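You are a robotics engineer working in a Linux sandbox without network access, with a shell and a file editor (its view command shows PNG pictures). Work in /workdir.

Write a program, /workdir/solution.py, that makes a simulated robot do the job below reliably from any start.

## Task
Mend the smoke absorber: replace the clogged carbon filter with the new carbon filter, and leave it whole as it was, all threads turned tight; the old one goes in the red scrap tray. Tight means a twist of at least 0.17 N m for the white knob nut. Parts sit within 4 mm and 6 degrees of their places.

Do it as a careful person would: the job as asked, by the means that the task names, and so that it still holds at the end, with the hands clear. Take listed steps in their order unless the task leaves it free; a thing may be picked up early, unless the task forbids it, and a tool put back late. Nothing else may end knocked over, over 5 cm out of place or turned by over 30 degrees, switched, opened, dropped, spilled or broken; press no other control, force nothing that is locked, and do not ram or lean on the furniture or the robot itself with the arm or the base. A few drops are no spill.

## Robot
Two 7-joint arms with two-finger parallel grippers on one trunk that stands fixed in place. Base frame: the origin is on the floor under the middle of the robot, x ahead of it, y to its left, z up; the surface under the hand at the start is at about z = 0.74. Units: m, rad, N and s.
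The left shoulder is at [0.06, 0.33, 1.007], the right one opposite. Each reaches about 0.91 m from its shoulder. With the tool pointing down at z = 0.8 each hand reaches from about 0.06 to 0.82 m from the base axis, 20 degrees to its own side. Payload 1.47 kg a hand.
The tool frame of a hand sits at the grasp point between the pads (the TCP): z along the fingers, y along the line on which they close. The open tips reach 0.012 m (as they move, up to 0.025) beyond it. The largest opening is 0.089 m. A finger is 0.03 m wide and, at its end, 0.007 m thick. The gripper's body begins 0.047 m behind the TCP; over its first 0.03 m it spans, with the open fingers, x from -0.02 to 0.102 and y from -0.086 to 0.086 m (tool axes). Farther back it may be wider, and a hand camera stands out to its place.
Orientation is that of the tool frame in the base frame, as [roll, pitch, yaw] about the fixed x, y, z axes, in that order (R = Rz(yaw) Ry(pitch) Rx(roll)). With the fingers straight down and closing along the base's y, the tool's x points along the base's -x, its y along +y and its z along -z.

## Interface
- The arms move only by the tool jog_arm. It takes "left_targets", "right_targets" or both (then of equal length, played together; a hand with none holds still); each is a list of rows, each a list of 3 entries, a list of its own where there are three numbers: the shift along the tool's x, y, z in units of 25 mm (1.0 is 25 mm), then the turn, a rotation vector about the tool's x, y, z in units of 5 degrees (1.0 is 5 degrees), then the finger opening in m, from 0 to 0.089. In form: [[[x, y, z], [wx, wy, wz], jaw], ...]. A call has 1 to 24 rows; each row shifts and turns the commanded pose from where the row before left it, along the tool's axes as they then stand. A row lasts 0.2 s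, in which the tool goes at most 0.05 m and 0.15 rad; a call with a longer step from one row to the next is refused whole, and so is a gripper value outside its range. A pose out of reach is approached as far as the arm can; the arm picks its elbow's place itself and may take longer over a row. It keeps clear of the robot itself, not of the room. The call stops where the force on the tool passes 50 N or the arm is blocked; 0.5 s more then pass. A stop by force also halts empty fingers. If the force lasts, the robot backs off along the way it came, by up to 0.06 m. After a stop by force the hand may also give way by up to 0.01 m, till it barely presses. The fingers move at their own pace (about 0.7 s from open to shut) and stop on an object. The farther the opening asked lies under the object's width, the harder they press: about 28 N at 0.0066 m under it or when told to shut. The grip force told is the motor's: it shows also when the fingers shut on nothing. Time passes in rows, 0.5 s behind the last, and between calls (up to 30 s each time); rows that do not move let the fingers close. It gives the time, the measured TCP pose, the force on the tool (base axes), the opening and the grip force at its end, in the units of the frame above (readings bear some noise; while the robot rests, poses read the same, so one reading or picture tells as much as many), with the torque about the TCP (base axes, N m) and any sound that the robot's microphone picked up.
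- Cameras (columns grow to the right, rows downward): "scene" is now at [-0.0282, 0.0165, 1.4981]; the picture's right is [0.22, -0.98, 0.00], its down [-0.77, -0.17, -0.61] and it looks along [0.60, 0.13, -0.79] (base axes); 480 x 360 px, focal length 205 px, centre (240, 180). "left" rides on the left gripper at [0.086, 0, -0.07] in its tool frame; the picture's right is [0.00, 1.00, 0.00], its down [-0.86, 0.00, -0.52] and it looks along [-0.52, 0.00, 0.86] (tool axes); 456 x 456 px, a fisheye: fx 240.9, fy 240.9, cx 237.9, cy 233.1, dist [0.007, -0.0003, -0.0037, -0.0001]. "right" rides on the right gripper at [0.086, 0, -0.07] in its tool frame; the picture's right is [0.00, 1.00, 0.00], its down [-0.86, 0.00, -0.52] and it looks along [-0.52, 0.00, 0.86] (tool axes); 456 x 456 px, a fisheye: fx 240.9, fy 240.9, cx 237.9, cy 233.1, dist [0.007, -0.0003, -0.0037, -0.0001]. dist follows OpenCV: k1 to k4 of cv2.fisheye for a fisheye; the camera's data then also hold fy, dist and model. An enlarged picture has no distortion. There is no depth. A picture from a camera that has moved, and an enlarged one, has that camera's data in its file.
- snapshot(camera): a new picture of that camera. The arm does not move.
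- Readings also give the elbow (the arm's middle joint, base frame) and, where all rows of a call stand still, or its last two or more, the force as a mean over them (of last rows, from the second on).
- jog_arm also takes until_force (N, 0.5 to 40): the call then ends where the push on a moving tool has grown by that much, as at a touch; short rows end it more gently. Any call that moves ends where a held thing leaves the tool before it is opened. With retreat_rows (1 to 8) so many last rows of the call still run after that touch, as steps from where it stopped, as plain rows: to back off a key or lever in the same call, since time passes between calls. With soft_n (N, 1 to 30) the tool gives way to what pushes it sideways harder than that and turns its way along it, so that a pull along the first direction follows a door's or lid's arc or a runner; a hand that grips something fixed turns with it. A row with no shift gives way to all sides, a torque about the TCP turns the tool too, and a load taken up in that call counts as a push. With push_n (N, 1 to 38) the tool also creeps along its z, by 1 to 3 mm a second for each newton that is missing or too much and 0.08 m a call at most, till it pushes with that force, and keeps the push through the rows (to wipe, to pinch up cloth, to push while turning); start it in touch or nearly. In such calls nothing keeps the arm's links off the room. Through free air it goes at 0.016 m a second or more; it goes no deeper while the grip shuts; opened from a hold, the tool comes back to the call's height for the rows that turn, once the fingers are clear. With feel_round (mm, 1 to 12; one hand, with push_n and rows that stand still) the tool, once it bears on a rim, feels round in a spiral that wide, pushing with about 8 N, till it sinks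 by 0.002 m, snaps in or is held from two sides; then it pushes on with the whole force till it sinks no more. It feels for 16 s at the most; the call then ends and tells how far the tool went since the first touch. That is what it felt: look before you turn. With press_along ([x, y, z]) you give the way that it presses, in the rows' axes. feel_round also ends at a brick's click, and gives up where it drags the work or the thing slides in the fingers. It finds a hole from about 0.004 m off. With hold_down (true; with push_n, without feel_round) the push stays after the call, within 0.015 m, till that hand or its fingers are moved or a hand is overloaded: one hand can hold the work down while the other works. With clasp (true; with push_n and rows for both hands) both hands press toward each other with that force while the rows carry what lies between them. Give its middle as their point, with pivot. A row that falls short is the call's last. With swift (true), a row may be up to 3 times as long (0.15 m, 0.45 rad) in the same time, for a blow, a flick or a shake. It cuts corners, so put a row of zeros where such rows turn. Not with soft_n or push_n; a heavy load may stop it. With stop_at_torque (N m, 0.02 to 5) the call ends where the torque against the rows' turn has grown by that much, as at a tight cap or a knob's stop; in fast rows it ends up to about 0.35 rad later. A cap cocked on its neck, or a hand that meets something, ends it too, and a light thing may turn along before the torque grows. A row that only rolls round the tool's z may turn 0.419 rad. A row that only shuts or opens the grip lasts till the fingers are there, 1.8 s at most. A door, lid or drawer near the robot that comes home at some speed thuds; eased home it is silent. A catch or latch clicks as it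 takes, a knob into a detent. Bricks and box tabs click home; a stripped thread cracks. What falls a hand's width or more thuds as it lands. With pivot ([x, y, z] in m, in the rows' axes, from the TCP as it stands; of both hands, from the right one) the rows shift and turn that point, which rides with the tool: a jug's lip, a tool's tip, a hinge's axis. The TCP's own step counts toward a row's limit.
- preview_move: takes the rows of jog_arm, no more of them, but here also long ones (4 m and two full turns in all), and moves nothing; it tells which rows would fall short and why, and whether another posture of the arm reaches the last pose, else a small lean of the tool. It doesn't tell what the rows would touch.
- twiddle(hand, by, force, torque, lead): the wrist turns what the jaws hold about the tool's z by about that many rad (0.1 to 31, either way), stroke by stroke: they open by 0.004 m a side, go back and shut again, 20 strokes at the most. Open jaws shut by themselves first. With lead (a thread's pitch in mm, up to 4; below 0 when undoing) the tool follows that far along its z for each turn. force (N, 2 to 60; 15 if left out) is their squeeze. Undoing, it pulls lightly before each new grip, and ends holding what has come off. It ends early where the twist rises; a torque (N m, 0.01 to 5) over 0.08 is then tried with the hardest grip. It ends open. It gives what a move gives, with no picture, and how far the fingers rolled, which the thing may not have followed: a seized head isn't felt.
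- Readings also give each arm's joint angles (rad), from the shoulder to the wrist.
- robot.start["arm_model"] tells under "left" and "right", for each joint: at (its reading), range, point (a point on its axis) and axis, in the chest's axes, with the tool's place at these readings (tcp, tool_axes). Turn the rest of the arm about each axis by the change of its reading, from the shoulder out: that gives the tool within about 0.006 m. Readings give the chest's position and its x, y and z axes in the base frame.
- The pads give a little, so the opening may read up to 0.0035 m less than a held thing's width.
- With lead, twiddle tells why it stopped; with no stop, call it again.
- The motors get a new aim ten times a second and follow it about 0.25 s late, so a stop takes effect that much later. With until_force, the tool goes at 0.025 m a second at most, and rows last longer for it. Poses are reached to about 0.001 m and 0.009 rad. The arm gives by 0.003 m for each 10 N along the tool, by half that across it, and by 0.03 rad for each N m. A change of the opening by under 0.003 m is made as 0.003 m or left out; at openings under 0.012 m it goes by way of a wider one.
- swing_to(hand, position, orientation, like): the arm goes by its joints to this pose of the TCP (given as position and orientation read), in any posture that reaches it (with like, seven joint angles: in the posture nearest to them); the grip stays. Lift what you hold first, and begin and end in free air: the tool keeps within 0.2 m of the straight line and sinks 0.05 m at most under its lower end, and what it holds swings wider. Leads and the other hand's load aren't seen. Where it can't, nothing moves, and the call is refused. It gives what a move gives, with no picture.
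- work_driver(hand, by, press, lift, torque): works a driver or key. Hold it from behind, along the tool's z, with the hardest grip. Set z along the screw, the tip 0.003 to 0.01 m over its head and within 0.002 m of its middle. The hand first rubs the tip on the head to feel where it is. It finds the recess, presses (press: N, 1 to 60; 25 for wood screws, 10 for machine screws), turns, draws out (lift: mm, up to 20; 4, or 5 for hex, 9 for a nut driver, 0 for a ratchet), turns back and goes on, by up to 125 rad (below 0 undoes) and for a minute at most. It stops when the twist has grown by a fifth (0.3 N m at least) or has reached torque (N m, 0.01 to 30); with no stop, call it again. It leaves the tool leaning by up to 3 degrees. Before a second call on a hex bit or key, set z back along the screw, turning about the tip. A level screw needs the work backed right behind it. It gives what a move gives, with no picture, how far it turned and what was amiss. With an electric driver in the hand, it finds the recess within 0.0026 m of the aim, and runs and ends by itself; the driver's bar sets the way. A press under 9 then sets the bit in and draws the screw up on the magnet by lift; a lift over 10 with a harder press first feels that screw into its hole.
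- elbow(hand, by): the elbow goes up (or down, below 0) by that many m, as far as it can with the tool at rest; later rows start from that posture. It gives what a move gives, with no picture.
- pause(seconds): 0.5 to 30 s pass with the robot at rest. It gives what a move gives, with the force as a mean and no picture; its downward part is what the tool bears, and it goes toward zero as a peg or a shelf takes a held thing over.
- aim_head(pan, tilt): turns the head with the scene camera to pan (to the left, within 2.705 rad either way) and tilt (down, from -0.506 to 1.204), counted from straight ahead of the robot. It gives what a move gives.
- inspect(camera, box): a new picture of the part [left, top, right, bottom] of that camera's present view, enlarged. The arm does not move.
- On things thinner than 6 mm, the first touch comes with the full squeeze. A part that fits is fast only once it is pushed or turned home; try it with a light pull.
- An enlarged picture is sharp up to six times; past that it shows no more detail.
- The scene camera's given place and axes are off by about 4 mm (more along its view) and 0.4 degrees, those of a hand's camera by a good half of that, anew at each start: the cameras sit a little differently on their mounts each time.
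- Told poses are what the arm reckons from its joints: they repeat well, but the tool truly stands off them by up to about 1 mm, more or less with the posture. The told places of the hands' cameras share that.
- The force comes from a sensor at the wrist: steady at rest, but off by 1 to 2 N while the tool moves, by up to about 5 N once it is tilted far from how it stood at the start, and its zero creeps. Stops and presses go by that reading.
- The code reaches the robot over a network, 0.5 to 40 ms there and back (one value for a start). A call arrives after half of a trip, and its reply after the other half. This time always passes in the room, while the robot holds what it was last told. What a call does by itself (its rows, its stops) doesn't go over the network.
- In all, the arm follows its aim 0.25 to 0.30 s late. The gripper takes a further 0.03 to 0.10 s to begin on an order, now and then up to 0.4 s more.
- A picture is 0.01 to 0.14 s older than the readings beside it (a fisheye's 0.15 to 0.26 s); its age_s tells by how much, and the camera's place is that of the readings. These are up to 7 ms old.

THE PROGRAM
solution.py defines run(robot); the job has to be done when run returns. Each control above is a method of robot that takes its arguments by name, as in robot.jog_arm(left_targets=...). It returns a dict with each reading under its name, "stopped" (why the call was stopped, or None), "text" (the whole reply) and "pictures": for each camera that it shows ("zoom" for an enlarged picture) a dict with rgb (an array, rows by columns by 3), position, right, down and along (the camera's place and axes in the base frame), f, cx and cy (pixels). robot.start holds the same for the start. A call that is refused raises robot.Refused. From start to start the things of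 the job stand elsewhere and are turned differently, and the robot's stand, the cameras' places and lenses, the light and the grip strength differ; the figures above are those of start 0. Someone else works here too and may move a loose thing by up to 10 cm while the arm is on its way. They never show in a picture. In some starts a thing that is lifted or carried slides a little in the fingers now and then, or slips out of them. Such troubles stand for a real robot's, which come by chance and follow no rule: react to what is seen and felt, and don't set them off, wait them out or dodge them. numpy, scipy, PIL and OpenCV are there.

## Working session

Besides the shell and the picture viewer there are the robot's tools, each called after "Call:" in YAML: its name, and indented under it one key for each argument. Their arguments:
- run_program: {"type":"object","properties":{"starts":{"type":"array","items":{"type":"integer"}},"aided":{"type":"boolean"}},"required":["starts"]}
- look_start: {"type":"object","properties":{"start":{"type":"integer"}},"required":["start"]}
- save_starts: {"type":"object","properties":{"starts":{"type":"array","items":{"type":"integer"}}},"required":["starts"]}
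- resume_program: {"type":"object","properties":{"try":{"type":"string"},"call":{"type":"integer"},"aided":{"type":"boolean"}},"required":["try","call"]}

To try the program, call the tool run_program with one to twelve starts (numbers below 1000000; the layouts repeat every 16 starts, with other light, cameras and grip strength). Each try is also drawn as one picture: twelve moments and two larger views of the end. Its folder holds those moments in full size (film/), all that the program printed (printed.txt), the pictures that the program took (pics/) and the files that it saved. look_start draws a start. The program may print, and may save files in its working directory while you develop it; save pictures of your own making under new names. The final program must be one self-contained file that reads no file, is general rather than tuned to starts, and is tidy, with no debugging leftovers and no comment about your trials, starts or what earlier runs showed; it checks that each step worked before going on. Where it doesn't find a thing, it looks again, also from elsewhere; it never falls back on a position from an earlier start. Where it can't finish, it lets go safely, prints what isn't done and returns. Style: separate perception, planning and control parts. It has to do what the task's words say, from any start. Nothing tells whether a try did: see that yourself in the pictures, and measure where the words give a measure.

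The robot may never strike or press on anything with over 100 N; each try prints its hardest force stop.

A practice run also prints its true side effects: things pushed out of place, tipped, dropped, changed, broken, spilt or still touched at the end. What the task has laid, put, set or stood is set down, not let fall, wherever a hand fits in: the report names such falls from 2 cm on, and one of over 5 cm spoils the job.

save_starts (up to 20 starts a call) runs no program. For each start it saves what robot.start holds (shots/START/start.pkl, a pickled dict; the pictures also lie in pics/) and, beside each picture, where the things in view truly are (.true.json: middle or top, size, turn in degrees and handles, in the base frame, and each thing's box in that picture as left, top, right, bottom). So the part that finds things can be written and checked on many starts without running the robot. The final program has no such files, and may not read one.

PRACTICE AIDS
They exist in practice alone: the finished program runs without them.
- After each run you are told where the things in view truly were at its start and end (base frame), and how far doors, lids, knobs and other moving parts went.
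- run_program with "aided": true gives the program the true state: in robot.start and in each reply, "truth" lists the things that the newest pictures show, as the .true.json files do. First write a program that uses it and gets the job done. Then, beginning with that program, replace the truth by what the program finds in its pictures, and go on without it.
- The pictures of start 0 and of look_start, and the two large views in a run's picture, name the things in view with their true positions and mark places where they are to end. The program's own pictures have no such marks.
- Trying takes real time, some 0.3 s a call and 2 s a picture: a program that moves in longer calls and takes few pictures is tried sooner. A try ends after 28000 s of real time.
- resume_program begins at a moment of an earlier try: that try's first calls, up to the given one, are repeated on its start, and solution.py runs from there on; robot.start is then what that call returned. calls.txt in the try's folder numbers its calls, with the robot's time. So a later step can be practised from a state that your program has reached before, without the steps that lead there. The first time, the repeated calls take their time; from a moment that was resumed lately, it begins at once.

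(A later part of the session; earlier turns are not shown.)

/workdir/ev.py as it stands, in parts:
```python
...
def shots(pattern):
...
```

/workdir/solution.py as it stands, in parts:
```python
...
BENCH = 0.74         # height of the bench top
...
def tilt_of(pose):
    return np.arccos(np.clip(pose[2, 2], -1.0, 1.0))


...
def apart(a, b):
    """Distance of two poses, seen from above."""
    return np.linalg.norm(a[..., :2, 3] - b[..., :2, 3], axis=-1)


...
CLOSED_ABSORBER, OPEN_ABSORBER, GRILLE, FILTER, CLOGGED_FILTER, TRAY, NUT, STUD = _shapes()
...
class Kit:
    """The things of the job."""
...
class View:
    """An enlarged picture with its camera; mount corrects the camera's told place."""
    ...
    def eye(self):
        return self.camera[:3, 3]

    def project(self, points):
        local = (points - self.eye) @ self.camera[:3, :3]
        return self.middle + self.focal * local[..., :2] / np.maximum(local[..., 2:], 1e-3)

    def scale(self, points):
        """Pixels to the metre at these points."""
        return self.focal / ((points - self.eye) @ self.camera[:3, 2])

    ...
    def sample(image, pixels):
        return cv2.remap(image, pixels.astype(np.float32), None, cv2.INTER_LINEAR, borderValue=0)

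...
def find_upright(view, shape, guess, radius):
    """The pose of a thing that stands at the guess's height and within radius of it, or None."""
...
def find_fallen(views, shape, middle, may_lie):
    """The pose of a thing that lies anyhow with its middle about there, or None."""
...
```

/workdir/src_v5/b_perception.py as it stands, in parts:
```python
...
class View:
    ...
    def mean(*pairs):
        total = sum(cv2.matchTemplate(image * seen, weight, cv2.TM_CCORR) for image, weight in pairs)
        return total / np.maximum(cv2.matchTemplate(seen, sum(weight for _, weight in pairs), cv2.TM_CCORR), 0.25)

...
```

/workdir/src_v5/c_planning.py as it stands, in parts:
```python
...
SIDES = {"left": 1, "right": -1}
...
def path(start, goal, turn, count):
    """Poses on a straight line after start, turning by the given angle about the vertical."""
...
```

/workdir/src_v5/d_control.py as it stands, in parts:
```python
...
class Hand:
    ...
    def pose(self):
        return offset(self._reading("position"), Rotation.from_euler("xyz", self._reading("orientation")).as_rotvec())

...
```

```bash
cd /workdir && cat src/z_debug.py && python - <<'E'
import json,glob,numpy as np
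# where the close looks at the nut pointed (bench plane), in 7019
for p in sorted(glob.glob('runs/048_start7019/pics/*_zoom.json'),key=lambda s:int(s.split('/')[-1].split('_')[0])):
    n=int(p.split('/')[-1].split('_')[0])
    if n<300 or n>1100: continue
    j=json.load(open(p))
    if j['f']<700: continue
    from PIL import Image
    im=np.array(Image.open(p[:-4]+'png').convert('RGB')).astype(float)
    m=im.min(2)>np.percentile(im.min(2),50)+50
    if m.mean()<0.02: print(n,'empty');continue
    ys,xs=np.nonzero(m); u,v=xs.mean(),ys.mean()
    d=np.array(j['along'])+np.array(j['right'])*(u-j['cx'])/j['f']+np.array(j['down'])*(v-j['cy'])/j['f']
    e=np.array(j['position']); q=e+d*(0.757-e[2])/d[2]
    print(n,q[:2].round(3),end='; ')
E
```

```text
# ---- development hooks (not part of the final program) ----
import pickle, time, traceback, zlib
np.set_printoptions(precision=2, suppress=True, linewidth=200)
_f = open('log.txt', 'a')
D = dict(job=None, truth=[], n=0, pics=[], width=0, t0=time.time())
def log(*a):
    _f.write(' '.join(map(str, a)) + '\n'); _f.flush()
TRUE = {'smoke absorber': 'smoke absorber', 'scrap tray': 'scrap tray', 'new filter': 'new carbon filter',
        'clogged filter': 'clogged carbon filter', 'grille': 'absorber grille', 'first nut': 'white knob nut', 'second nut': 'white knob nut'}
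def true_of(name, near):
    c = [t for t in D['truth'] if t['name'] == TRUE.get(name) and 'centre' in t]
    return min(c, key=lambda t: np.linalg.norm(np.array(t['centre']) - near[:3, 3])) if c else None
def versus(thing, pose):
    t = true_of(thing.name, pose)
    if not t: return ''
    mid = place(pose, [[0, 0, thing.shape.height / 2]])[0]
    return f"err{(np.array(t['centre'])[:2] - mid[:2]) * 1e3} dz{(t['foot_top_z'][0] - pose[2, 3]) * 1e3:.1f} yaw{np.degrees(wrap(np.radians(t['yaw']) - yaw_of(pose), np.pi)):.0f} tilt{t['tilt']}"
LAST = {}
def in_hand(h):
    t = true_of(h.load.name, h.load_pose)
    if not t: return ''
    return f"rel{(np.linalg.inv(h.pose) @ [*t['centre'], 1])[:3] * 1e3}"
def watch(truth):
    held = [TRUE.get(h.load.name) for h in D['job'].hands.values() if h.load]
    if 'smoke absorber' in held: LAST.clear(); return
    for t in truth or []:
        if 'centre' not in t or t['name'] not in list(TRUE.values()) + ['leaflet']: continue
        c = np.array(t['centre']); old = LAST.setdefault(t['name'], [])
        if t['name'] in held: old.clear(); continue
        d = [np.linalg.norm(c - o) for o in old]
        if len(old) == (2 if 'nut' in t['name'] else 1) and min(d) > 0.006: log('EVENT', t['name'], 'moved', old[int(np.argmin(d))] * 1e3, '->', c * 1e3, 'tilt', t['tilt'])
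        if d and (min(d) < 0.02 or len(old) == (2 if 'nut' in t['name'] else 1)): old[int(np.argmin(d))] = c
        else: old.append(c)
_call = Rig.call
def call(self, control, **a):
    D['n'] += 1
    stopped = _call(self, control, **a); r = self.readings; D['truth'] = r.get('truth', D['truth'])
    side = a.get('hand') or ('left' if 'left_targets' in a else 'right')
    h = D['job'].hands[side]; rows = a.get(side + '_targets', [])
    extra = [l[:150] for l in r['text'].split('\n') if l and not l.startswith(('left_', 'right_', 'chest', 'head', 'time_s', 'stopped in', 'left joints allow', 'right joints allow', 'stops so far'))]
    opts = {k: v for k, v in a.items() if k in ('until_force', 'stop_at_torque', 'push_n', 'feel_round')}
    like = f" dq{abs(np.array(a['like']) - h.joints).max():.2f}" if 'like' in a else ''
    watch(r.get('truth'))
    log(f"  {D['n']} {r['time_s']} {control[:5]} {side[0]} n{len(rows)}{opts or ''}{like} p{h.pose[:3, 3] * 1e3} q3/7 {h.joints[[2, 6]]} w{h.arm.width(h.joints):.3f} F{np.array(r[side + '_force'])} T{r[side + '_ft_torque'][2]} gap{h.gap * 1e3:.1f}",
        ('HELD ' + versus(h.load, h.load_pose) + ' ' + in_hand(h)) if h.load else '', (stopped or '')[:200], extra or '')
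    return stopped
Rig.call = call
_enlarge = Rig.enlarge
def enlarge(self, camera, corners):
    D['n'] += 1
    z = self.robot.inspect(camera=camera, box=[int(v) for v in corners]); D['truth'] = z.get('truth', D['truth']); pic = z['pictures']['zoom']; watch(z.get('truth'))
    j = D['job']; h = j.hands.get(camera)
    D['pics'].append(dict(n=D['n'], camera=camera, pic=pic, truth=z.get('truth'), who=[f.name for f in traceback.extract_stack()[-6:-1] if f.name != 'wrapped'],
                          things={t.name: t.pose for t in j.kit.things}, tool=h and h.pose, mount=h and h.mount, gap=h and h.gap, hold=h and h.hold, load=h and h.load and h.load.name))
    log('  picture', len(D['pics']) - 1, camera)
    return pic
Rig.enlarge = enlarge
_fit = fit_outline
def fit_outline(views, shape, guess, *a):
    f = _fit(views, shape, guess, *a); d = np.linalg.inv(guess) @ f.pose
    if any(x.name == 'find_fallen' for x in traceback.extract_stack()[-4:]): D.setdefault('fits', []).append((f.support * f.count, f.support, f.count)); return f
    log(f"    fit {[k for k, v in globals().items() if v is shape][0]} sup{f.support:.2f} n{f.count} d{d[:3, 3] * 1e3}{np.degrees(turn_of(d))}", f"mount{f.mount[:3, 3] * 1e3}{np.degrees(turn_of(f.mount))}" if len(views) > 1 else '')
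    return f
_find_fallen = find_fallen
def find_fallen(views, shape, *a):
    D['fits'] = [(0, 0, 0)]; p = _find_fallen(views, shape, *a)
    log(f"    fallen {[k for k, v in globals().items() if v is shape][0]} {p is not None} sup/n {np.array(max(D['fits'])[1:])}")
    return p
_search = search
def search(view, shape, guess, radius, *a):
    r = _search(view, shape, guess, radius, *a)
    if any(x.name == 'find_fallen' for x in traceback.extract_stack()[-5:]): return r
    log(f"    search {[k for k, v in globals().items() if v is shape][0]} r{radius} {np.array([s for s, _ in r])} d{(r[0][1] - guess)[:2, 3] * 1e3}")
    return r
def trace(cls, name):
    fn = getattr(cls, name)
    def wrapped(self, *a, **k):
        names = [x.name if isinstance(x, Thing) else x.side for x in a if isinstance(x, (Thing, Hand))]
        if name != 'sight': log(name.upper(), *names)
        try:
            r = fn(self, *a, **k)
        except Trouble as t:
            if not hasattr(t, 'logged'): t.logged = True; log('TROUBLE in', name, t)
            raise
        if name == 'sight': log('SIGHT', *names, r is not None, 'fallen' * a[1].fallen, versus(a[1], a[1].pose), f"mytilt{np.degrees(tilt_of(a[1].pose)):.0f}")
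        if name == 'examine': log('EXAMINED', *names, r, versus(a[1], a[1].pose), f"mytilt{np.degrees(tilt_of(a[1].pose)):.0f}", a[2] * 1e3)
        if name == 'check_hold': log('HOLD', versus(a[0].load, a[0].load_pose), f'slid{r * 1e3:.1f}')
        if name == 'lower': log('LOWERED', r, f'over{(a[0].load_pose[2, 3] - a[1][2, 3]) * 1e3:.1f}', a[0].load.name, a[2:])
        return r
    setattr(cls, name, wrapped)
for _c, _names in ((Scout, 'survey sight locate check_hold measure_stud _find_near examine'), (Handler, 'move _pick reach line_up lower deliver give_up lift_off _lay_down'),
                   (Job, 'get_ready bring_within_reach put_back unscrew take_off start_thread screw_on run_down tighten check_seat reach_for')):
    for _n in _names.split(): trace(_c, _n)
_attempt = Job.attempt
_find_lost = Scout.find_lost
def find_lost(self):
    try: _find_lost(self)
    except Trouble as t:
        log('TROUBLE in find_lost', t); raise
Scout.find_lost = find_lost
_init = Job.__init__
def init(self, robot):
    D['job'] = self; _init(self, robot)
Job.__init__ = init
_run = run
def run(robot):
    try:
        _run(robot)
    except Exception:
        log(traceback.format_exc()); print(traceback.format_exc()[-400:])
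    finally:
        log('END real', round(time.time() - D['t0']))
        pickle.dump(D['pics'], open('shots.pkl', 'wb'))
304 [0.735 0.186]; 313 empty
316 empty
319 empty
324 empty
339 [0.775 0.218]; 346 [0.775 0.216]; 353 [0.777 0.217]; 356 [0.775 0.218]; 363 [0.775 0.216]; 370 [0.777 0.217]; 404 [ 0.661 -0.081]; 407 [ 0.656 -0.088]; 411 [ 0.653 -0.079]; 415 [ 0.661 -0.081]; 418 [ 0.656 -0.088]; 422 [ 0.653 -0.08 ]; 451 [ 0.641 -0.121]; 454 [ 0.635 -0.127]; 459 [ 0.633 -0.119]; 466 [ 0.636 -0.121]; 469 [ 0.635 -0.123]; 473 [ 0.637 -0.122]; 505 [ 0.64  -0.119]; 508 [ 0.635 -0.125]; 512 [ 0.633 -0.117]; 515 [ 0.641 -0.119]; 518 [ 0.635 -0.125]; 522 [ 0.632 -0.117]; 553 [ 0.64  -0.118]; 556 [ 0.634 -0.125]; 560 [ 0.632 -0.116]; 567 [ 0.635 -0.118]; 570 [ 0.634 -0.12 ]; 574 [ 0.636 -0.12 ]; 606 [ 0.65  -0.118]; 609 [ 0.644 -0.125]; 613 [ 0.642 -0.117]; 620 [ 0.645 -0.118]; 623 [ 0.644 -0.12 ]; 627 [ 0.646 -0.12 ]; 658 [ 0.651 -0.118]; 661 [ 0.645 -0.125]; 665 [ 0.643 -0.116]; 669 [ 0.651 -0.118]; 672 [ 0.645 -0.124]; 676 [ 0.643 -0.116]; 705 [ 0.65  -0.116]; 708 [ 0.645 -0.123]; 712 [ 0.642 -0.115]; 715 [ 0.65  -0.116]; 718 [ 0.645 -0.123]; 722 [ 0.642 -0.114]; 753 [ 0.65 -0.09]; 756 [ 0.645 -0.097]; 760 [ 0.642 -0.088]; 763 [ 0.65 -0.09]; 766 [ 0.645 -0.097]; 771 [ 0.642 -0.088]; 800 [ 0.646 -0.112]; 803 [ 0.642 -0.116]; 808 [ 0.64  -0.112]; 811 [ 0.646 -0.112]; 814 [ 0.641 -0.117]; 818 [ 0.64  -0.112]; 850 [ 0.644 -0.123]; 853 [ 0.639 -0.13 ]; 857 [ 0.637 -0.121]; 864 [ 0.64  -0.123]; 867 [ 0.639 -0.125]; 871 [ 0.641 -0.125]; 902 [ 0.645 -0.123]; 905 [ 0.64  -0.129]; 909 [ 0.637 -0.121]; 925 [ 0.64  -0.129]; 934 [0.643 0.021]; 941 [ 0.629 -0.068]; 948 [ 0.632 -0.062]; 959 [0.564 0.257]; 962 [0.585 0.108]; 972 [0.648 0.027]; 980 [ 0.632 -0.064]; 984 [ 0.632 -0.065]; 997 [0.448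 0.103]; 1000 [0.586 0.109]; 1016 [0.5   0.181]; 1053 [ 0.562 -0.061]; 1065 [0.766 0.12 ]; 1068 [0.722 0.038]; 1082 [0.633 0.101]; 
```

```bash
cd /workdir && cat > off.py <<'E'
import json,glob,numpy as np
from PIL import Image
def load(run,n,cam='zoom'):
    p=f'runs/{run}/pics/{n:03d}_{cam}'
    j=json.load(open(p+'.json'))
    d={k:np.array(v) if isinstance(v,list) else v for k,v in j.items()}
    d['rgb']=np.array(Image.open(p+'.png').convert('RGB'))
    return d
E
python - <<'E'
from off import *
from solution import *
np.set_printoptions(precision=4,suppress=True)
for ns,mid in (((404,407,411),(0.657,-0.083)),((451,454,459),(0.636,-0.122)),((505,508,512),(0.636,-0.12)),((902,905,909),(0.64,-0.124))):
    views=[View(load('048_start7019',n)) for n in ns]
    p=find_fallen(views,NUT,np.array([*mid,BENCH+0.008]),lambda q: np.ones(q.shape[:-1],bool))
    print(ns,p[:3,3]-[0,0,BENCH],np.degrees(tilt_of(p)))
E
python - <<'E'
import glob,numpy as np,os
from PIL import Image
rows={}
for d in sorted(glob.glob('runs/*_start*')):
    s=int(d.split('start')[1])
    if s in rows: continue
    try:
        a=[np.array(Image.open(f'{d}/pics/000_{c}.png').convert('RGB')) for c in ('left','right')]
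    except Exception: continue
    z=sorted(glob.glob(d+'/pics/*_zoom.png'))[1:4]
    if len(z)<3: continue
    zs=[np.array(Image.open(p).convert('RGB')) for p in z]
    rows[s]=(np.mean([(q.min(2)>245).mean() for q in zs]),np.mean([np.median(q[...,1]) for q in zs]),[(q.min(2)>245).mean().round(2) for q in a])
print(len(rows))
for s,v in sorted(rows.items(),key=lambda kv:-kv[1][1])[:14]: print(s,'sat %.2f median green %.0f'%v[:2],[float(x) for x in v[2]])
print(np.percentile([v[1] for v in rows.values()],[0,5,25,50,75,95]))
E
ls shots | wc -l
```

```text
(404, 407, 411) [ 0.6567 -0.0821  0.0012] 0.24229252142921054
(451, 454, 459) [ 0.6392 -0.1245 -0.003 ] 21.818596303448835
(505, 508, 512) [ 0.6361 -0.12    0.0193] 179.23600195676852
(902, 905, 909) [ 0.6407 -0.1239  0.0003] 1.0917830877037749
134
4016 sat 0.31 median green 246 [0.4, 0.26]
115 sat 0.05 median green 161 [0.15, 0.0]
2 sat 0.01 median green 148 [0.0, 0.0]
100 sat 0.01 median green 148 [0.05, 0.0]
121 sat 0.01 median green 141 [0.03, 0.0]
43 sat 0.01 median green 140 [0.0, 0.0]
4 sat 0.01 median green 137 [0.0, 0.0]
201 sat 0.02 median green 137 [0.0, 0.0]
126 sat 0.01 median green 137 [0.0, 0.0]
200 sat 0.01 median green 137 [0.0, 0.0]
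206 sat 0.01 median green 136 [0.0, 0.0]
59 sat 0.01 median green 135 [0.0, 0.0]
41 sat 0.01 median green 135 [0.02, 0.0]
0 sat 0.01 median green 134 [0.0, 0.02]
[ 88.66666667 104.         112.         119.         125.58333333
 137.33333333]
16
```

Call:
save_starts:
  starts: [4016,12345,23456,34567,45678,56789,67890,78901,89012,90123,101234,212345,323456,434567,545678,656789,767890,878901,989012,500000]

```text
shots/4016: start.pkl, pics/000_scene.true.json, pics/000_right.true.json, pics/000_left.true.json
shots/12345: start.pkl, pics/000_scene.true.json, pics/000_right.true.json, pics/000_left.true.json
shots/23456: start.pkl, pics/000_scene.true.json, pics/000_right.true.json, pics/000_left.true.json
shots/34567: start.pkl, pics/000_scene.true.json, pics/000_right.true.json, pics/000_left.true.json
shots/45678: start.pkl, pics/000_scene.true.json, pics/000_right.true.json, pics/000_left.true.json
shots/56789: start.pkl, pics/000_scene.true.json, pics/000_right.true.json, pics/000_left.true.json
shots/67890: start.pkl, pics/000_scene.true.json, pics/000_right.true.json, pics/000_left.true.json
shots/78901: start.pkl, pics/000_scene.true.json, pics/000_right.true.json, pics/000_left.true.json
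shots/89012: start.pkl, pics/000_scene.true.json, pics/000_right.true.json, pics/000_left.true.json
shots/90123: start.pkl, pics/000_scene.true.json, pics/000_right.true.json, pics/000_left.true.json
shots/101234: start.pkl, pics/000_scene.true.json, pics/000_right.true.json, pics/000_left.true.json
shots/212345: start.pkl, pics/000_scene.true.json, pics/000_right.true.json, pics/000_left.true.json
shots/323456: start.pkl, pics/000_scene.true.json, pics/000_right.true.json, pics/000_left.true.json
shots/434567: start.pkl, pics/000_scene.true.json, pics/000_right.true.json, pics/000_left.true.json
shots/545678: start.pkl, pics/000_scene.true.json, pics/000_right.true.json, pics/000_left.true.json
shots/656789: start.pkl, pics/000_scene.true.json, pics/000_right.true.json, pics/000_left.true.json
shots/767890: start.pkl, pics/000_scene.true.json, pics/000_right.true.json, pics/000_left.true.json
shots/878901: start.pkl, pics/000_scene.true.json, pics/000_right.true.json, pics/000_left.true.json
shots/989012: start.pkl, pics/000_scene.true.json, pics/000_right.true.json, pics/000_left.true.json
shots/500000: start.pkl, pics/000_scene.true.json, pics/000_right.true.json, pics/000_left.true.json
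```

```bash
cd /workdir && cat > ex.py <<'E'
import glob,sys,numpy as np,os
from PIL import Image, ImageDraw
ds=[f'shots/{s}' for s in sys.argv[1:]]
im=Image.new('RGB',(8*190,((len(ds)+3)//4)*190))
for i,d in enumerate(ds):
    out=[]
    for k,c in enumerate(('left','right')):
        p=glob.glob(f'{d}/pics/*{c}.png')[0]
        a=Image.open(p).convert('RGB'); q=np.array(a); out.append('%.2f'%(q.min(2)>245).mean())
        a.thumbnail((190,190)); im.paste(a,(((i%4)*2+k)*190,(i//4)*190))
    ImageDraw.Draw(im).text(((i%4)*380+3,(i//4)*190+3),d[6:],fill=(255,0,0))
    print(d[6:],*out,end='; ')
im.save('m.png')
E
python ex.py 4016 12345 23456 34567 45678 56789 67890 78901 89012 90123 101234 212345 323456 434567 545678 656789 767890 878901 989012 500000
```

```text
4016 0.40 0.26; 12345 0.00 0.00; 23456 0.00 0.00; 34567 0.00 0.00; 45678 0.00 0.00; 56789 0.00 0.00; 67890 0.00 0.00; 78901 0.00 0.00; 89012 0.00 0.00; 90123 0.00 0.00; 101234 0.00 0.00; 212345 0.00 0.00; 323456 0.00 0.00; 434567 0.00 0.00; 545678 0.00 0.00; 656789 0.01 0.00; 767890 0.00 0.00; 878901 0.00 0.00; 989012 0.00 0.00; 500000 0.00 0.00; 
```

View /workdir/m.png

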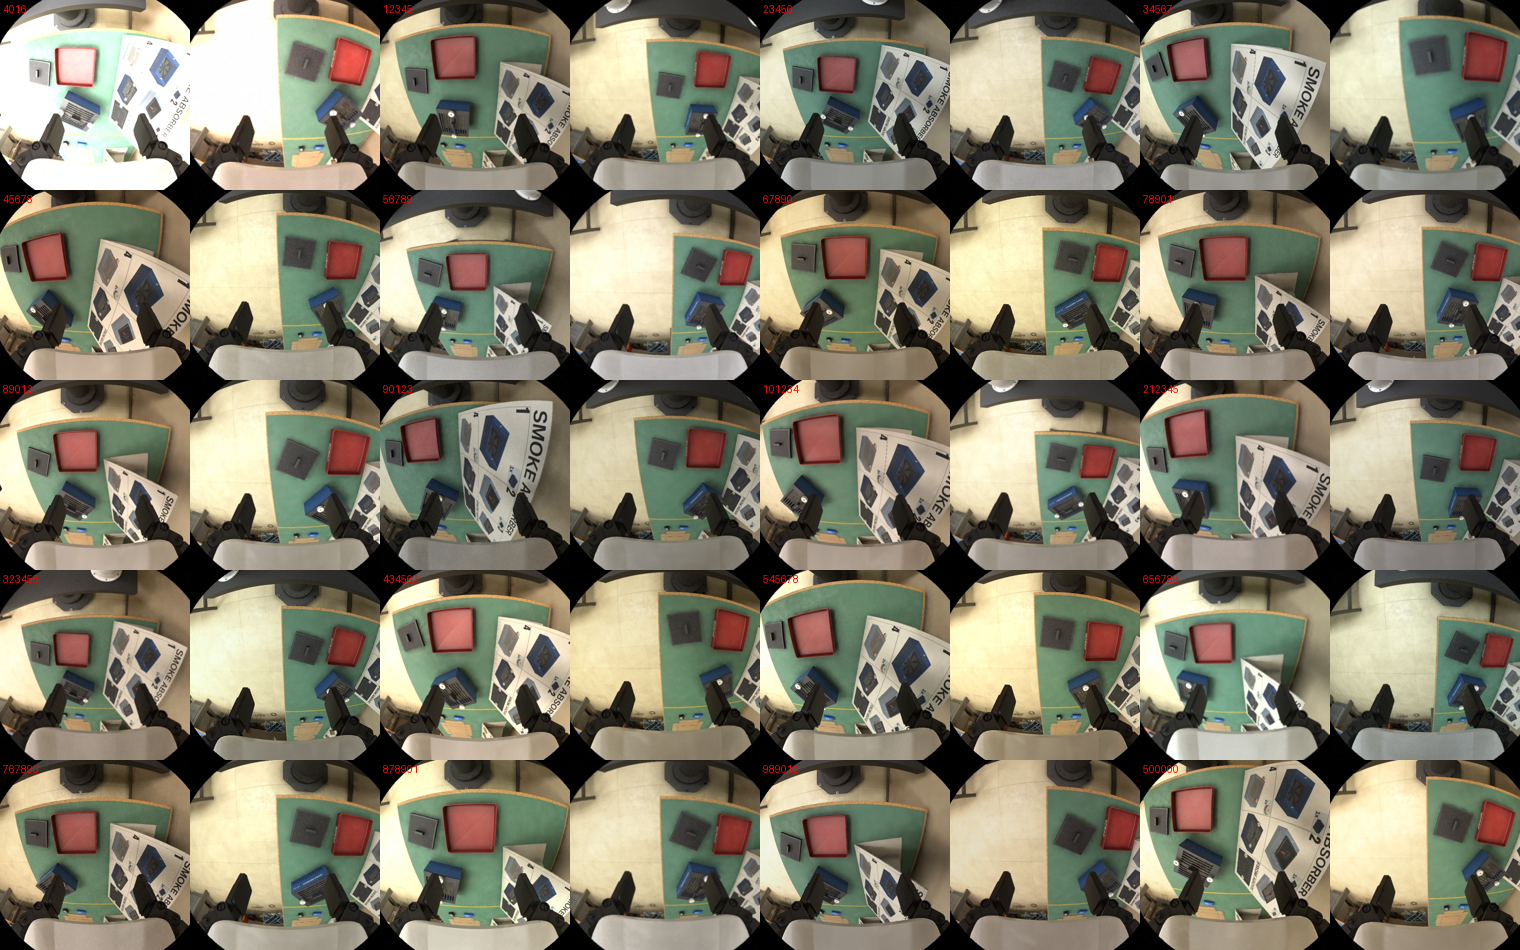

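```bash
cd /workdir && sed -n '1,135p' src/d_control.py; cat dry.py; nproc
```

```text
# ======================================================================================
# Control
# ======================================================================================

SHUT = 0.0             # the hardest grip
LIGHT_GRIP = 0.021     # on a nut that runs freely
TOUCH, PUSH = 3.0, 9.0   # N
STROKE = 5.4           # of the wrist, when turning a nut
LEAD = PITCH / (2 * np.pi)   # a nut's travel for each rad


class Trouble(Exception):
    """A step went wrong."""


class Rig:
    """The robot's controls with their latest readings."""

    def __init__(self, robot):
        self.robot, self.readings = robot, robot.start

    def call(self, control, **arguments):
        """Runs a control; tells why it was stopped, or None."""
        try:
            self.readings = getattr(self.robot, control)(**arguments)
        except self.robot.Refused as refusal:
            raise Trouble(f"{control} was refused: {refusal}") from refusal
        return self.readings["stopped"]

    def enlarge(self, camera, corners):
        return self.robot.inspect(camera=camera, box=[int(value) for value in corners])["pictures"]["zoom"]

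    def scene_picture(self, pan, points):
        """An enlarged picture of the points from the head."""
        self.call("aim_head", pan=pan, tilt=0.88)
        self.call("pause", seconds=0.5)
        whole = View(self.robot.snapshot(camera="scene")["pictures"]["scene"])
        pixels = np.clip(whole.project(np.asarray(points)), 0, np.array(whole.seen.shape[::-1]) - 1)
        return self.enlarge("scene", [*pixels.min(0), *pixels.max(0)])


class Hand:
    """One arm with its gripper and camera."""

    def __init__(self, rig, side):
        self.rig, self.side = rig, side
        self.arm = Arm(side, rig.readings)
        self.lens = rig.readings["pictures"][side]
        self.camera = np.linalg.inv(self.pose) @ View(self.lens).camera
        self.mount = None      # correction of the camera's told place, once it is measured
        self.aim = self.pose   # the commanded pose
        self.jaw = FULLY_OPEN
        self.load = None       # the thing held
        self.hold = None       # its pose in the tool frame

    def _reading(self, name):
        return np.array(self.rig.readings[f"{self.side}_{name}"])

    @property
    def pose(self):
        return offset(self._reading("position"), Rotation.from_euler("xyz", self._reading("orientation")).as_rotvec())

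    @property
    def joints(self):
        return self._reading("joint angles")

    @property
    def gap(self):
        return float(self._reading("finger_gap"))

    @property
    def is_calibrated(self):
        return self.mount is not None

    @property
    def load_pose(self):
        return self.pose @ self.hold

    # ---- moving ----

    def _run(self, control, aim, **arguments):
        """Runs a control that is to end at aim; tells why it was stopped, or None. Watches over the load."""
        stopped = self.rig.call(control, **arguments)
        miss = np.inf if aim is None else np.linalg.norm(aim[:3, 3] - self.pose[:3, 3])
        self.aim = self.pose if stopped or miss > 0.005 else aim
        if thing := self.load:
            thing.pose = self.load_pose
            if not self.grips(thing.shape):
                self.load, thing.lost = None, True
                raise Trouble(f"the {thing.name} slipped out of the fingers")
        return stopped

    def _rows(self, steps):
        return {f"{self.side}_targets": [[(step[:3, 3] / 0.025).tolist(), (np.degrees(turn_of(step)) / 5).tolist(),
                                          self.jaw] for step in steps]}

    def _trace(self, poses, **options):
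        """Jogs through poses, a row for each; tells why it was stopped, or None."""
        poses = np.array(poses)
        poses[:, :3, 3] = poses[:, :3, 3].round(4)   # the rows are taken in tenths of a mm
        for first in range(0, len(poses), 24):
            part = poses[first:first + 24]
            steps = np.linalg.inv(np.concatenate([self.aim[None], part[:-1]])) @ part
            if stopped := self._run("jog_arm", part[-1], **self._rows(steps), **options):
                return stopped
        return None

    def _line(self, goal, turn, step):
        turn = wrap(yaw_of(goal) - yaw_of(self.aim)) if turn is None else turn
        angle = abs(turn) + np.linalg.norm(turn_of(np.linalg.inv(frame(yaw=turn) @ self.aim) @ goal))
        length = np.linalg.norm(goal[:3, 3] - self.aim[:3, 3])
        return path(self.aim, goal, turn, 1 + int(max(length / step, angle / 0.12)))

    def rest(self):
        self._trace([self.aim])

    def glide(self, goal, turn=None):
        """Goes straight to a pose through free air. Where the elbow would stray, it is first set upright."""
        poses = self._line(goal, turn, 0.02)
        while len(poses):
            joints, count = self.joints, 0
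            for pose in poses:
                joints = self.arm.follow(joints, pose)
                if count and (self.arm.width(joints) > OWN_WIDTH or abs(joints[2]) > 1.2):
                    break
                count += 1
            if stopped := self._trace(poses[:count]):
                raise Trouble(f"the {self.side} arm was stopped: {stopped}")
            poses = poses[count:]
            if len(poses):
                self.swing([self.arm.posture(self.aim)])

    def settle(self, goal):
"""Kinematic dry run of the whole job on made-up layouts (no perception, no contact)."""
import pickle,glob,sys,time,traceback,os
for f in 'a_things b_perception c_planning d_control e_job'.split(): exec(compile(open(f'/workdir/src/{f}.py').read(),f,'exec'))
np.set_printoptions(precision=3,suppress=True,linewidth=190)
if not os.path.exists('maps.pkl'):
    M={}
    for n in range(32,48):
        d=sorted(glob.glob(f'runs/0*_start{n}'))[-1]; v=View(pickle.load(open(d+'/shots.pkl','rb'))[0]['pic']); kit=Kit()
        for t in kit.loose: t.pose=find_on_bench(v,t.shape)
        M[n-32]=bench_map(v,kit.loose)
    pickle.dump(M,open('maps.pkl','wb'))
M=pickle.load(open('maps.pkl','rb')); G={}
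class Robot:
    class Refused(Exception): pass
def init_state(h):
    h._q=np.array(h.rig.readings[h.side+'_joint angles']); h._p=h.arm.forward(h._q)[0]
_hi=Hand.__init__
def hi(self,rig,side):
    self._p=np.eye(4); _hi(self,rig,side); init_state(self); self.aim=self._p
Hand.__init__=hi
Hand.pose=property(lambda s:s._p); Hand.joints=property(lambda s:s._q); Hand.gap=property(lambda s:s.load.shape.grip if s.load else s.jaw)
def note(x): G['notes'][x]=G['notes'].get(x,0)+1
def _run(self,control,aim,**a):
    if control=='swing_to':
        self._q=np.array(a['like']); 
        if not ((self._q>self.arm.limits[:,0])&(self._q<self.arm.limits[:,1])).all(): note('swing limits')
    elif control=='jog_arm':
        p=self.aim
        for s,w,_ in a[self.side+'_targets']:
            p=p@offset(np.array(s)*.025,np.radians(np.array(w)*5)); self._q=self.arm.follow(self._q,p,steps=3)
            q=np.clip(self._q,*self.arm.limits.T)
            if abs(q-self._q).max()>0.02: note('limit j%d'%abs(q-self._q).argmax())
            if np.linalg.norm(self.arm.forward(self._q)[0][:3,3]-p[:3,3])>0.004: note('short')
    if aim is not None: self._p=self.aim=aim
    if G['job'].scout.room and self.arm.leeway(self._p)<-0.02: note('berth')
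    if self.load: self.load.pose=self.load_pose
    G['width']=max(G['width'],self.arm.width(self._q)) if G['job'].scout.room else 0
Hand._run=_run; Hand.grips=lambda s,sh:True; Hand.tighten=lambda s,t,a:0.0
Hand.pulls_free=lambda s:s.load is None
def lower(self,hand,goal,snug=None):
    t=goal@np.linalg.inv(hand.hold); hand.settle(raised(t,hand.aim[2,3]-t[2,3])); hand.feel(t); return True
Handler.lower=lower
Job.check_seat=lambda s,h,n:(s.handler.withdraw(h),setattr(n,'pose',s.kit.stud(n)))
Scout.sight=lambda s,h,t:True; Scout.check_hold=lambda s,h:0.0; Scout.measure_stud=lambda s,h,st:st
def oriented(v,s,p): return p
def fit_outline(v,s,p,*a): return Fit(p,np.eye(4),1,99)
def survey(self):
    self.room=Room(*G['map'],self.kit); self.planner=Planner({k:h.arm for k,h in self.hands.items()},self.room)
Scout.survey=survey
def _find_near(s,t,near):
    s._views_around(s.nearest_hand(near),t.shape,np.array([*near[:2],BENCH+0.04]),LOOSE)
    p=t.pose
    if tilt_of(p)<0.6: p=frame((*p[:2,3],BENCH),yaw_of(p))
    s.kit.put(t,p,fallen=True); return True
Scout._find_near=_find_near; Scout._view_of=lambda *a,**k:None
Scout.examine=lambda s,h,t,m:(s._views_around(h,t.shape,m,0.025),True)[1]
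_take=Hand.take
def take(self,thing,grasp):
    r=G['rng']; room=G['job'].scout.room
    if thing.holder is None and thing.shape is not CLOSED_ABSORBER and not G.get('moved') and r.random()<G['pm']:
        P,g=room.spots(thing.shape,thing.pose,(thing,),0.1); d=apart(P,thing.pose); P=P[(d>0.05)&(d<0.1)&(g>0.008)]
        if len(P):
            G['moved']=thing.name; thing.pose=P[r.integers(len(P))]; thing.lost=True; raise Trouble('moved')
    _take(self,thing,grasp)
Hand.take=take
def layout(seed):
    r=np.random.default_rng(seed); k=int(r.integers(16)); st=pickle.load(open(f'shots/{k}/start.pkl','rb'))
    G.clear(); G.update(rng=r,map=M[k],notes={},width=0,pm=float(os.environ.get('PM',0.2))); rb=Robot(); rb.start=st
    job=G['job']=Job(rb); kit=job.kit
    for t in kit.loose: t.lost=True
    room=Room(*G['map'],kit)
    def put(t,gen):
        for _ in range(400):
            p=gen()
            if room.floor_gap(place(p,footprint(t.shape)),(t,)).min()>0.012: t.pose=p; t.lost=False; return True
    ok=put(kit.absorber,lambda:frame((r.uniform(.62,.71),r.uniform(-.14,.17),BENCH),r.uniform(-1.25,1.25)))
    xs=(.57,.79) if k==8 else (.36,.72)
    ok=ok and put(kit.new_filter,lambda:frame((r.uniform(*xs),r.uniform(-.2,.25),BENCH),r.uniform(-3.14,3.14)))
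    ok=ok and put(kit.tray,lambda:frame((r.uniform(*xs),r.uniform(-.2,.25),BENCH),r.uniform(-3.14,3.14)))
    return (job,k) if ok else (None,k)
def one(seed,verbose=False):
    job,k=layout(seed)
    if not job: return
    kit=job.kit; t0=time.time(); desc=' '.join(f"{t.name[:3]}{t.pose[:2,3]}{np.degrees(yaw_of(t.pose)):.0f}" for t in kit.loose); res='ok'
    for name,step in job.steps():
        try: job.attempt(step)
        except Trouble as t: res=f'FAIL {name}: {t}'; verbose and traceback.print_exc(); break
        except Exception as e: res=f'CRASH {name}: {e!r}'; traceback.print_exc(); break
    else:
        d=apart(job.home,kit.absorber.pose); a=abs(np.degrees(wrap(yaw_of(job.home)-yaw_of(kit.absorber.pose))))
        if d>0.045 or a>25: res=f'NOT BACK {d:.3f} {a:.0f}'
    print(seed,'map',k,res,G.get('moved',''),G['notes'] or '',f"w{G['width']:.3f} {time.time()-t0:.0f}s",desc if res!='ok' else '',flush=True)
    return job
if __name__=='__main__':
    for seed in range(*map(int,sys.argv[1:])): one(seed)
2
```

```bash
cd /workdir && grep -n "def picture" -A42 src/d_control.py; cat > gain.py <<'E'
"""How sights fare when the pictures of an aided run are brightened."""
import pickle,sys,numpy as np
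from solution import *
SH={'smoke absorber':None}
def run(d,levels):
    P=pickle.load(open(f'runs/{d}/shots.pkl','rb'))
    kit=Kit()
    base=np.median([np.median(p['pic']['rgb'][...,1]) for p in P[1:4]])
    res={}
    for p in P:
        if p['who'][-2:]!=['_view_of','picture'] or 'sight' not in p['who'] or p['mount'] is None or p['load']: continue
        v0=View(p['pic'],p['mount'])
        # which thing is in the middle
        c=np.array(v0.rgb.shape[1::-1])/2
        names=['smoke absorber','first nut','second nut','grille','new filter']
        for n in names:
            t=[t for t in kit.things if t.name==n][0]; pose=p['things'][n]
            r=t.shape.radius*v0.scale(pose[:3,3])
            if np.linalg.norm(v0.project(pose[:3,3]+(0,0,t.shape.top))-c)>110 or not 70<r<300: continue
            if n in('grille','new filter') and pose[2,3]>BENCH+0.005: continue
            if n=='smoke absorber' and p['things']['grille'][2,3]<BENCH+0.005: continue
            shape=t.shape
            ref=None
            for L in levels:
                pic=dict(p['pic']); pic['rgb']=np.clip(pic['rgb']*(L/base if L else 1),0,255).astype(np.uint8)
                q=find_upright(View(pic,p['mount']),shape,pose,0.02 if shape is NUT else 0.07)
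                if L==0:
                    ref=q
                    if q is None: break
                    continue
                k=('nut' if shape is NUT else n,L)
                res.setdefault(k,[]).append(np.nan if q is None else apart(q,ref)*1e3)
            break
    return res
tot={}
for d in sys.argv[1:]:
    for k,v in run(d,(0,50,165,190,215)).items(): tot.setdefault(k,[]).extend(v)
for k,v in sorted(tot.items()):
    v=np.array(v); print(k,len(v),'missed',np.isnan(v).sum(),'max err %.1f'%np.nanmax(np.r_[0,v]))
E
time python gain.py 043_start45 043_start114 043_start216 043_start222 043_start62
```

```text
215:    def picture(self, points):
216-        """An enlarged picture that holds the points, taken once the hand has come to rest."""
217-        self.rest()
218-        camera = self.pose @ self.camera
219-        local = (np.asarray(points) - camera[:3, 3]) @ camera[:3, :3]
220-        slopes = np.clip(local[:, :2] / np.maximum(local[:, 2:], 1e-3), -1.4, 1.4)
221-        corners = np.array(list(product(*zip(slopes.min(0), slopes.max(0)))))
222-        lengths = np.linalg.norm(corners, axis=1, keepdims=True) + 1e-9
223-        pixels = [self.lens["cx"], self.lens["cy"]] + self.lens["f"] * np.arctan(lengths) * corners / lengths
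224-        inner = np.array([pixels[:2, 0].max(), pixels[::2, 1].max(), pixels[2:, 0].min(), pixels[1::2, 1].min()])
225-        size = len(self.lens["rgb"]) - 1
226-        corner = np.clip(inner[:2], 0, size - 40)
227-        return self.rig.enlarge(self.side, [*corner, *np.clip(inner[2:], corner + 40, size)])
228-
229-    def view(self, picture, hide_load=True):
230-        """The picture just taken, without what the hand itself covers."""
231-        view = View(picture, self.mount)
232-        inner = self.gap / 2
233-        for side in (-1, 1):
234-            for width, outer, back, front in ((0.016, inner + 0.010, 0.0, FINGERTIP),
235-                                              (0.017, inner + 0.020, -0.025, 0.0),
236-                                              (0.02, inner + 0.035, -0.06, -0.025)):
237-                corners = list(product((-width, width), (side * inner, side * outer), (back, front)))
238-                view.hide(place(self.pose, corners))
239-        view.hide(place(self.pose, list(product((-0.04, 0.04), (-0.06, 0.06), (-0.08, -0.05)))))
240-        if self.load and hide_load:
241-            view.hide(place(self.load_pose, self.load.shape.outline.corners * (1.02, 1.02, 1.0)))
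242-        return view
('grille', 50) 10 missed 0 max err 0.1
('grille', 165) 10 missed 0 max err 0.0
('grille', 190) 10 missed 0 max err 0.0
('grille', 215) 10 missed 0 max err 0.1
('new filter', 50) 5 missed 0 max err 0.1
('new filter', 165) 5 missed 0 max err 4.4
('new filter', 190) 5 missed 0 max err 4.4
('new filter', 215) 5 missed 0 max err 4.7
('nut', 50) 40 missed 0 max err 0.0
('nut', 165) 40 missed 3 max err 0.0
('nut', 190) 40 missed 6 max err 0.1
('nut', 215) 40 missed 8 max err 0.1
('smoke absorber', 50) 49 missed 1 max err 0.0
('smoke absorber', 165) 49 missed 0 max err 0.8
('smoke absorber', 190) 49 missed 1 max err 43.7
('smoke absorber', 215) 49 missed 9 max err 45.5
real	1m45.104s
user	1m43.826s
sys	0m0.323s
```

```bash
cd /workdir && cat ed.py && cat > expo.py <<'E'
import glob,os,numpy as np
from off import *
from solution import *
seen=set(); rows=[]
for d in sorted(glob.glob('runs/*_start*'),reverse=True):
    s=int(d.split('start')[1]); run=d[5:]
    z=sorted(glob.glob(d+'/pics/*_zoom.png'))
    if s in seen or len(z)<30 or int(run[:3])<20: continue
    seen.add(s)
    v=View(load(run,int(os.path.basename(z[0])[:3])))
    if v.eye[2]<1.4: continue
    g=np.array([(x,y,BENCH) for x in np.arange(0.3,0.8,0.02) for y in np.arange(-0.3,0.3,0.02)])
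    g=g[v.sample(v.classes['green'],v.project(g)[None])[0]>0.8]
    out=[]
    for side in SIDES:
        lens=load(run,0,side); cam=View(lens).camera
        l=(g-cam[:3,3])@cam[:3,:3]; sl=l[:,:2]/np.maximum(l[:,2:],1e-3); n=np.linalg.norm(sl,axis=1,keepdims=True)
        px=[lens['cx'],lens['cy']]+lens['f']*np.arctan(n)*sl/n
        val=View.sample(lens['rgb'][...,1],px[None])[0]
        # median green of this hand's own close looks
        own=[]
        for p in z[1:]:
            j=json.load(open(p[:-3]+'json'))
        out+= [np.median(val),np.percentile(val,75)]
    rows.append((s,*out,np.mean([np.median(np.array(Image.open(p).convert('RGB'))[...,1]) for p in z[1:4]])))
rows=np.array(rows); np.set_printoptions(suppress=True,precision=0,linewidth=150)
print(len(rows)); print(rows[np.argsort(-rows[:,1])[:8]]); print(rows[np.argsort(-rows[:,3])[:8]]); print(np.percentile(rows[:,1:],[0,10,50,90],axis=0))
E
python expo.py; grep -n "class Planner" -A22 src/c_planning.py | head -30; sed -n 1,150p src/c_planning.py
```

```text
A,B,C,D,J,Z=['/workdir/src/%s.py'%n for n in 'a_things b_perception c_planning d_control e_job z_debug'.split()]
def sub(f,a,b,n=1):
    s=open(f).read(); assert a in s,(f,a); open(f,'w').write(s.replace(a,b,n))
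def cut(f,a,b,new=''):
    s=open(f).read(); i=s.index(a); j=s.index(b,i); open(f,'w').write(s[:i]+new+s[j:])
92
[[4016.  255.  255.  189.  206.  246.]
 [ 115.  198.  214.  132.  144.  161.]
 [ 219.  174.  190.  123.  131.  132.]
 [ 100.  164.  197.  134.  156.  148.]
 [  48.  163.  176.  125.  133.  109.]
 [ 112.  156.  177.  138.  149.  130.]
 [  44.  144.  159.  114.  124.  106.]
 [ 204.  142.  156.  124.  141.  116.]]
[[4016.  255.  255.  189.  206.  246.]
 [ 315.  137.  162.  158.  173.  133.]
 [ 208.  118.  144.  149.  165.  120.]
 [  59.  135.  169.  149.  165.  135.]
 [7019.  129.  148.  145.  162.  122.]
 [ 311.  140.  171.  139.  152.  125.]
 [ 112.  156.  177.  138.  149.  130.]
 [ 300.  142.  160.  138.  149.  120.]]
[[104. 115.  93. 104. 100.]
 [116. 127. 101. 114. 107.]
 [128. 148. 116. 132. 120.]
 [142. 170. 136. 152. 133.]]
301:class Planner:
302-    """Chooses hands, grasps, places and routes."""
303-
304-    def __init__(self, arms, room):
305-        self.arms, self.room = arms, room
306-        self.failures = []
307-
308-    @staticmethod
309-    def carry_height(thing):
310-        return BENCH + NUDGE if thing.shape is CLOSED_ABSORBER else CARRY + 0.025 * thing.fallen
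311-
312-    def shun(self, thing, side, grasp):
313-        """Makes a grasp that has failed less likely to be chosen again."""
314-        self.failures.append((thing, side, thing.pose @ grasp))
315-
316-    def _stance_costs(self, arm, thing, poses, grasp, ignore):
317-        """Of holding a thing at these poses and at carrying height over them."""
318-        tools = poses @ grasp
319-        lifted = tools.copy()
320-        lifted[:, 2, 3] += np.maximum(self.carry_height(thing) - poses[:, 2, 3], 0)
321-        winds = abs(arm.wind(tools))
322-        slack = np.minimum(arm.slack(tools), arm.slack(lifted) + 0.02 * thing.fallen)
323-        costs = (shortfall(slack, 0.02, 0.0) + shortfall(WRIST_TURN - winds, 0.4, 0.0)


# ======================================================================================
# Planning
# ======================================================================================

SIDES = {"left": 1, "right": -1}
DOWN = np.diag([-1.0, 1.0, -1.0, 1.0])   # fingers down, closing along y
FINGERTIP = 0.025      # beyond the TCP
FINGER_ENDS = np.array([(-0.015, 0.0, FINGERTIP), (0.015, 0.0, FINGERTIP)])
TIP_GAP = 0.0025       # is left under the fingertips in a grasp
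FULLY_OPEN = 0.089
WRIST_BACK, WRIST_ASIDE = 0.2466, 0.076   # the wrist's place, from the TCP
STRETCH = 0.644        # the most from shoulder to wrist
WRIST_TURN = 2.8       # of the last joint, either way
OWN_WIDTH = 0.43       # the arms stay this near the robot's middle plane, since a wall may stand beside it
BERTH = 0.2            # between a wrist and the other, parked hand
BOARD_TOP = BENCH + 0.28
BOARD_LEAN = 0.4       # the leaflets lean back from the work by more than this for each m of height
CARRY = BENCH + 0.100  # a carried thing's foot passes over the absorber's handle
CLEAR = CARRY + FINGERTIP + 0.01   # at this height the TCP passes over all the things
NUDGE = 0.007          # the absorber itself is lifted no more than this


def hand_spheres(opening):
    """Centres (tool frame) and radii of spheres that cover a hand with its camera."""
    spheres = [(0.080, 0, -0.072, 0.028), (0.05, 0, -0.11, 0.03), (-0.035, 0, -0.14, 0.035), (0, 0, -0.16, 0.045),
               (0, 0, -0.24, 0.06)]
    for side in (-1, 1):
        spheres += [(x, side * (opening / 2 + 0.003), 0.015, 0.009) for x in (-0.008, 0.008)]
        spheres += [(0, side * (opening / 2 + 0.010), -0.012, 0.017), (0, side * 0.025, -0.09, 0.04),
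                    (0, side * (opening / 2 + 0.020), -0.05, 0.022)]
    spheres = np.array(spheres)
    return spheres[:, :3], spheres[:, 3]


def footprint(shape):
    """Points that cover a thing's foot, closest along its rim."""
    if shape is NUT:
        return circle(NUT_RADIUS, 0.0, 8)
    half = shape.outline.corners.max(0)
    rim = [point for t in np.linspace(-1, 1, 13) for side in (-1, 1) for point in ((t, side, 0), (side, t, 0))]
    return np.array(rim + list(product(np.linspace(-0.6, 0.6, 4), np.linspace(-0.6, 0.6, 4), [0]))) * half


def path(start, goal, turn, count):
    """Poses on a straight line after start, turning by the given angle about the vertical."""
    rest = turn_of(np.linalg.inv(frame(yaw=turn) @ start) @ goal)
    poses = []
    for part in np.arange(1, count + 1) / count:
        pose = frame(yaw=part * turn) @ start @ offset(turn=part * rest)
        pose[:3, 3] = start[:3, 3] + part * (goal[:3, 3] - start[:3, 3])
        poses.append(pose)
    return np.array(poses)


class Arm:
    """Kinematics of one arm."""

    def __init__(self, side, readings):
        model = readings["arm_model"][side]
        chest = offset(readings["chest position"], Rotation.from_matrix(np.array(readings["chest axes"]).T).as_rotvec())
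        self.side, self.sign = side, SIDES[side]
        self.at, self.limits = np.array(model["at"]), np.array(model["range"])
        self.points = place(chest, model["point"])
        self.axes = np.array(model["axis"]) @ chest[:3, :3].T
        self.tool = chest @ offset(model["tcp"], Rotation.from_matrix(np.array(model["tool_axes"]).T).as_rotvec())
        self.shoulder = self.points[1]
        self.parked = frame((0.34, self.shoulder[1], BOARD_TOP + 0.08), np.pi) @ DOWN

    def forward(self, joints):
        """The tool's pose, and a point on each joint's axis with that axis."""
        turns = Rotation.from_rotvec(self.axes * (joints - self.at)[:, None]).as_matrix()
        motion, points, axes = np.eye(4), [], []
        for point, axis, turn in zip(self.points, self.axes, turns):
            points.append(motion[:3, :3] @ point + motion[:3, 3])
            axes.append(motion[:3, :3] @ axis)
            motion[:3, 3] += motion[:3, :3] @ (point - turn @ point)
            motion[:3, :3] = motion[:3, :3] @ turn
        return motion @ self.tool, np.array(points), np.array(axes)

    def follow(self, joints, pose, free=np.ones(7), steps=2):
        """The posture at a pose by the least motion of the joints, which is how the arm jogs."""
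        for _ in range(steps):
            tool, points, axes = self.forward(joints)
            miss = np.concatenate([pose[:3, 3] - tool[:3, 3], turn_of(pose @ np.linalg.inv(tool))])
            slopes = np.vstack([np.cross(axes, tool[:3, 3] - points).T, axes.T]) * free
            change = slopes.T @ np.linalg.solve(slopes @ slopes.T + 1e-5 * np.eye(6), miss)
            joints = joints + change / max(1.0, abs(change).max() / 0.4)
            if abs(change).max() < 1e-4:
                break
        return joints

    def posture(self, pose):
        """The posture at a pose that has the elbow straight up."""
        guess = np.array([-self.sign * self.heading(pose), 0.2, 0.0, 1.8, 0.0, 1.2, self.wind(pose)])
        return self.follow(guess, pose, np.array([1, 1, 0, 1, 1, 1, 1]), 40)

    def reaches(self, pose):
        joints = self.posture(pose)
        within = (joints > self.limits[:, 0]) & (joints < self.limits[:, 1])
        return within.all() and np.allclose(self.forward(joints)[0], pose, atol=0.005)

    def _to_wrist(self, poses):
        along = poses[..., :3, 2]
        line = poses[..., :3, 3] - WRIST_BACK * along - self.shoulder
        aside = line - along * (line * along).sum(-1, keepdims=True)
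        return line - WRIST_ASIDE * aside / np.linalg.norm(aside, axis=-1, keepdims=True)

    def slack(self, poses):
        """How much farther the arm could stretch."""
        return STRETCH - np.linalg.norm(self._to_wrist(poses), axis=-1)

    def leeway(self, poses):
        """How much nearer the wrist could get to the other hand, where that is parked."""
        wrist = poses[..., :2, 3] - WRIST_BACK * poses[..., :2, 2]
        return np.linalg.norm(wrist - self.parked[:2, 3] * (1, -1), axis=-1) - BERTH

    def heading(self, poses):
        line = self._to_wrist(poses)
        return np.arctan2(line[..., 1], line[..., 0])

    def wind(self, poses):
        """The last joint's angle: 0 with the camera on the side away from the shoulder."""
        return wrap(self.sign * (yaw_of(poses) - self.heading(poses)))

    def turn(self, start, goals):
        """The hand's turn about the vertical that keeps the last joint in its range."""
        return self.sign * (self.wind(goals) - self.wind(start)) + self.heading(goals) - self.heading(start)

    def upright(self, position, wind=0.0):
        """The pose with the fingers straight down and the last joint at this angle."""
        return frame(position, self.heading(frame(position) @ DOWN) + np.pi + self.sign * wind) @ DOWN

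    def drawn_in(self, pose):
        """The pose, moved toward the shoulder until it is in easy reach."""
        way = np.array([np.cos(self.heading(pose)), np.sin(self.heading(pose)), 0.0])
        while self.slack(pose) < 0.006:
            pose = frame(-0.002 * way) @ pose
        return pose

    def width(self, joints):
        """How far the elbow's housing stands out to the arm's own side."""
        _, points, axes = self.forward(joints)
        return self.sign * points[3, 1] + max(0.085 * self.sign * axes[3, 1], 0.02)


class Room:
    """The bench with what stands on it."""
```

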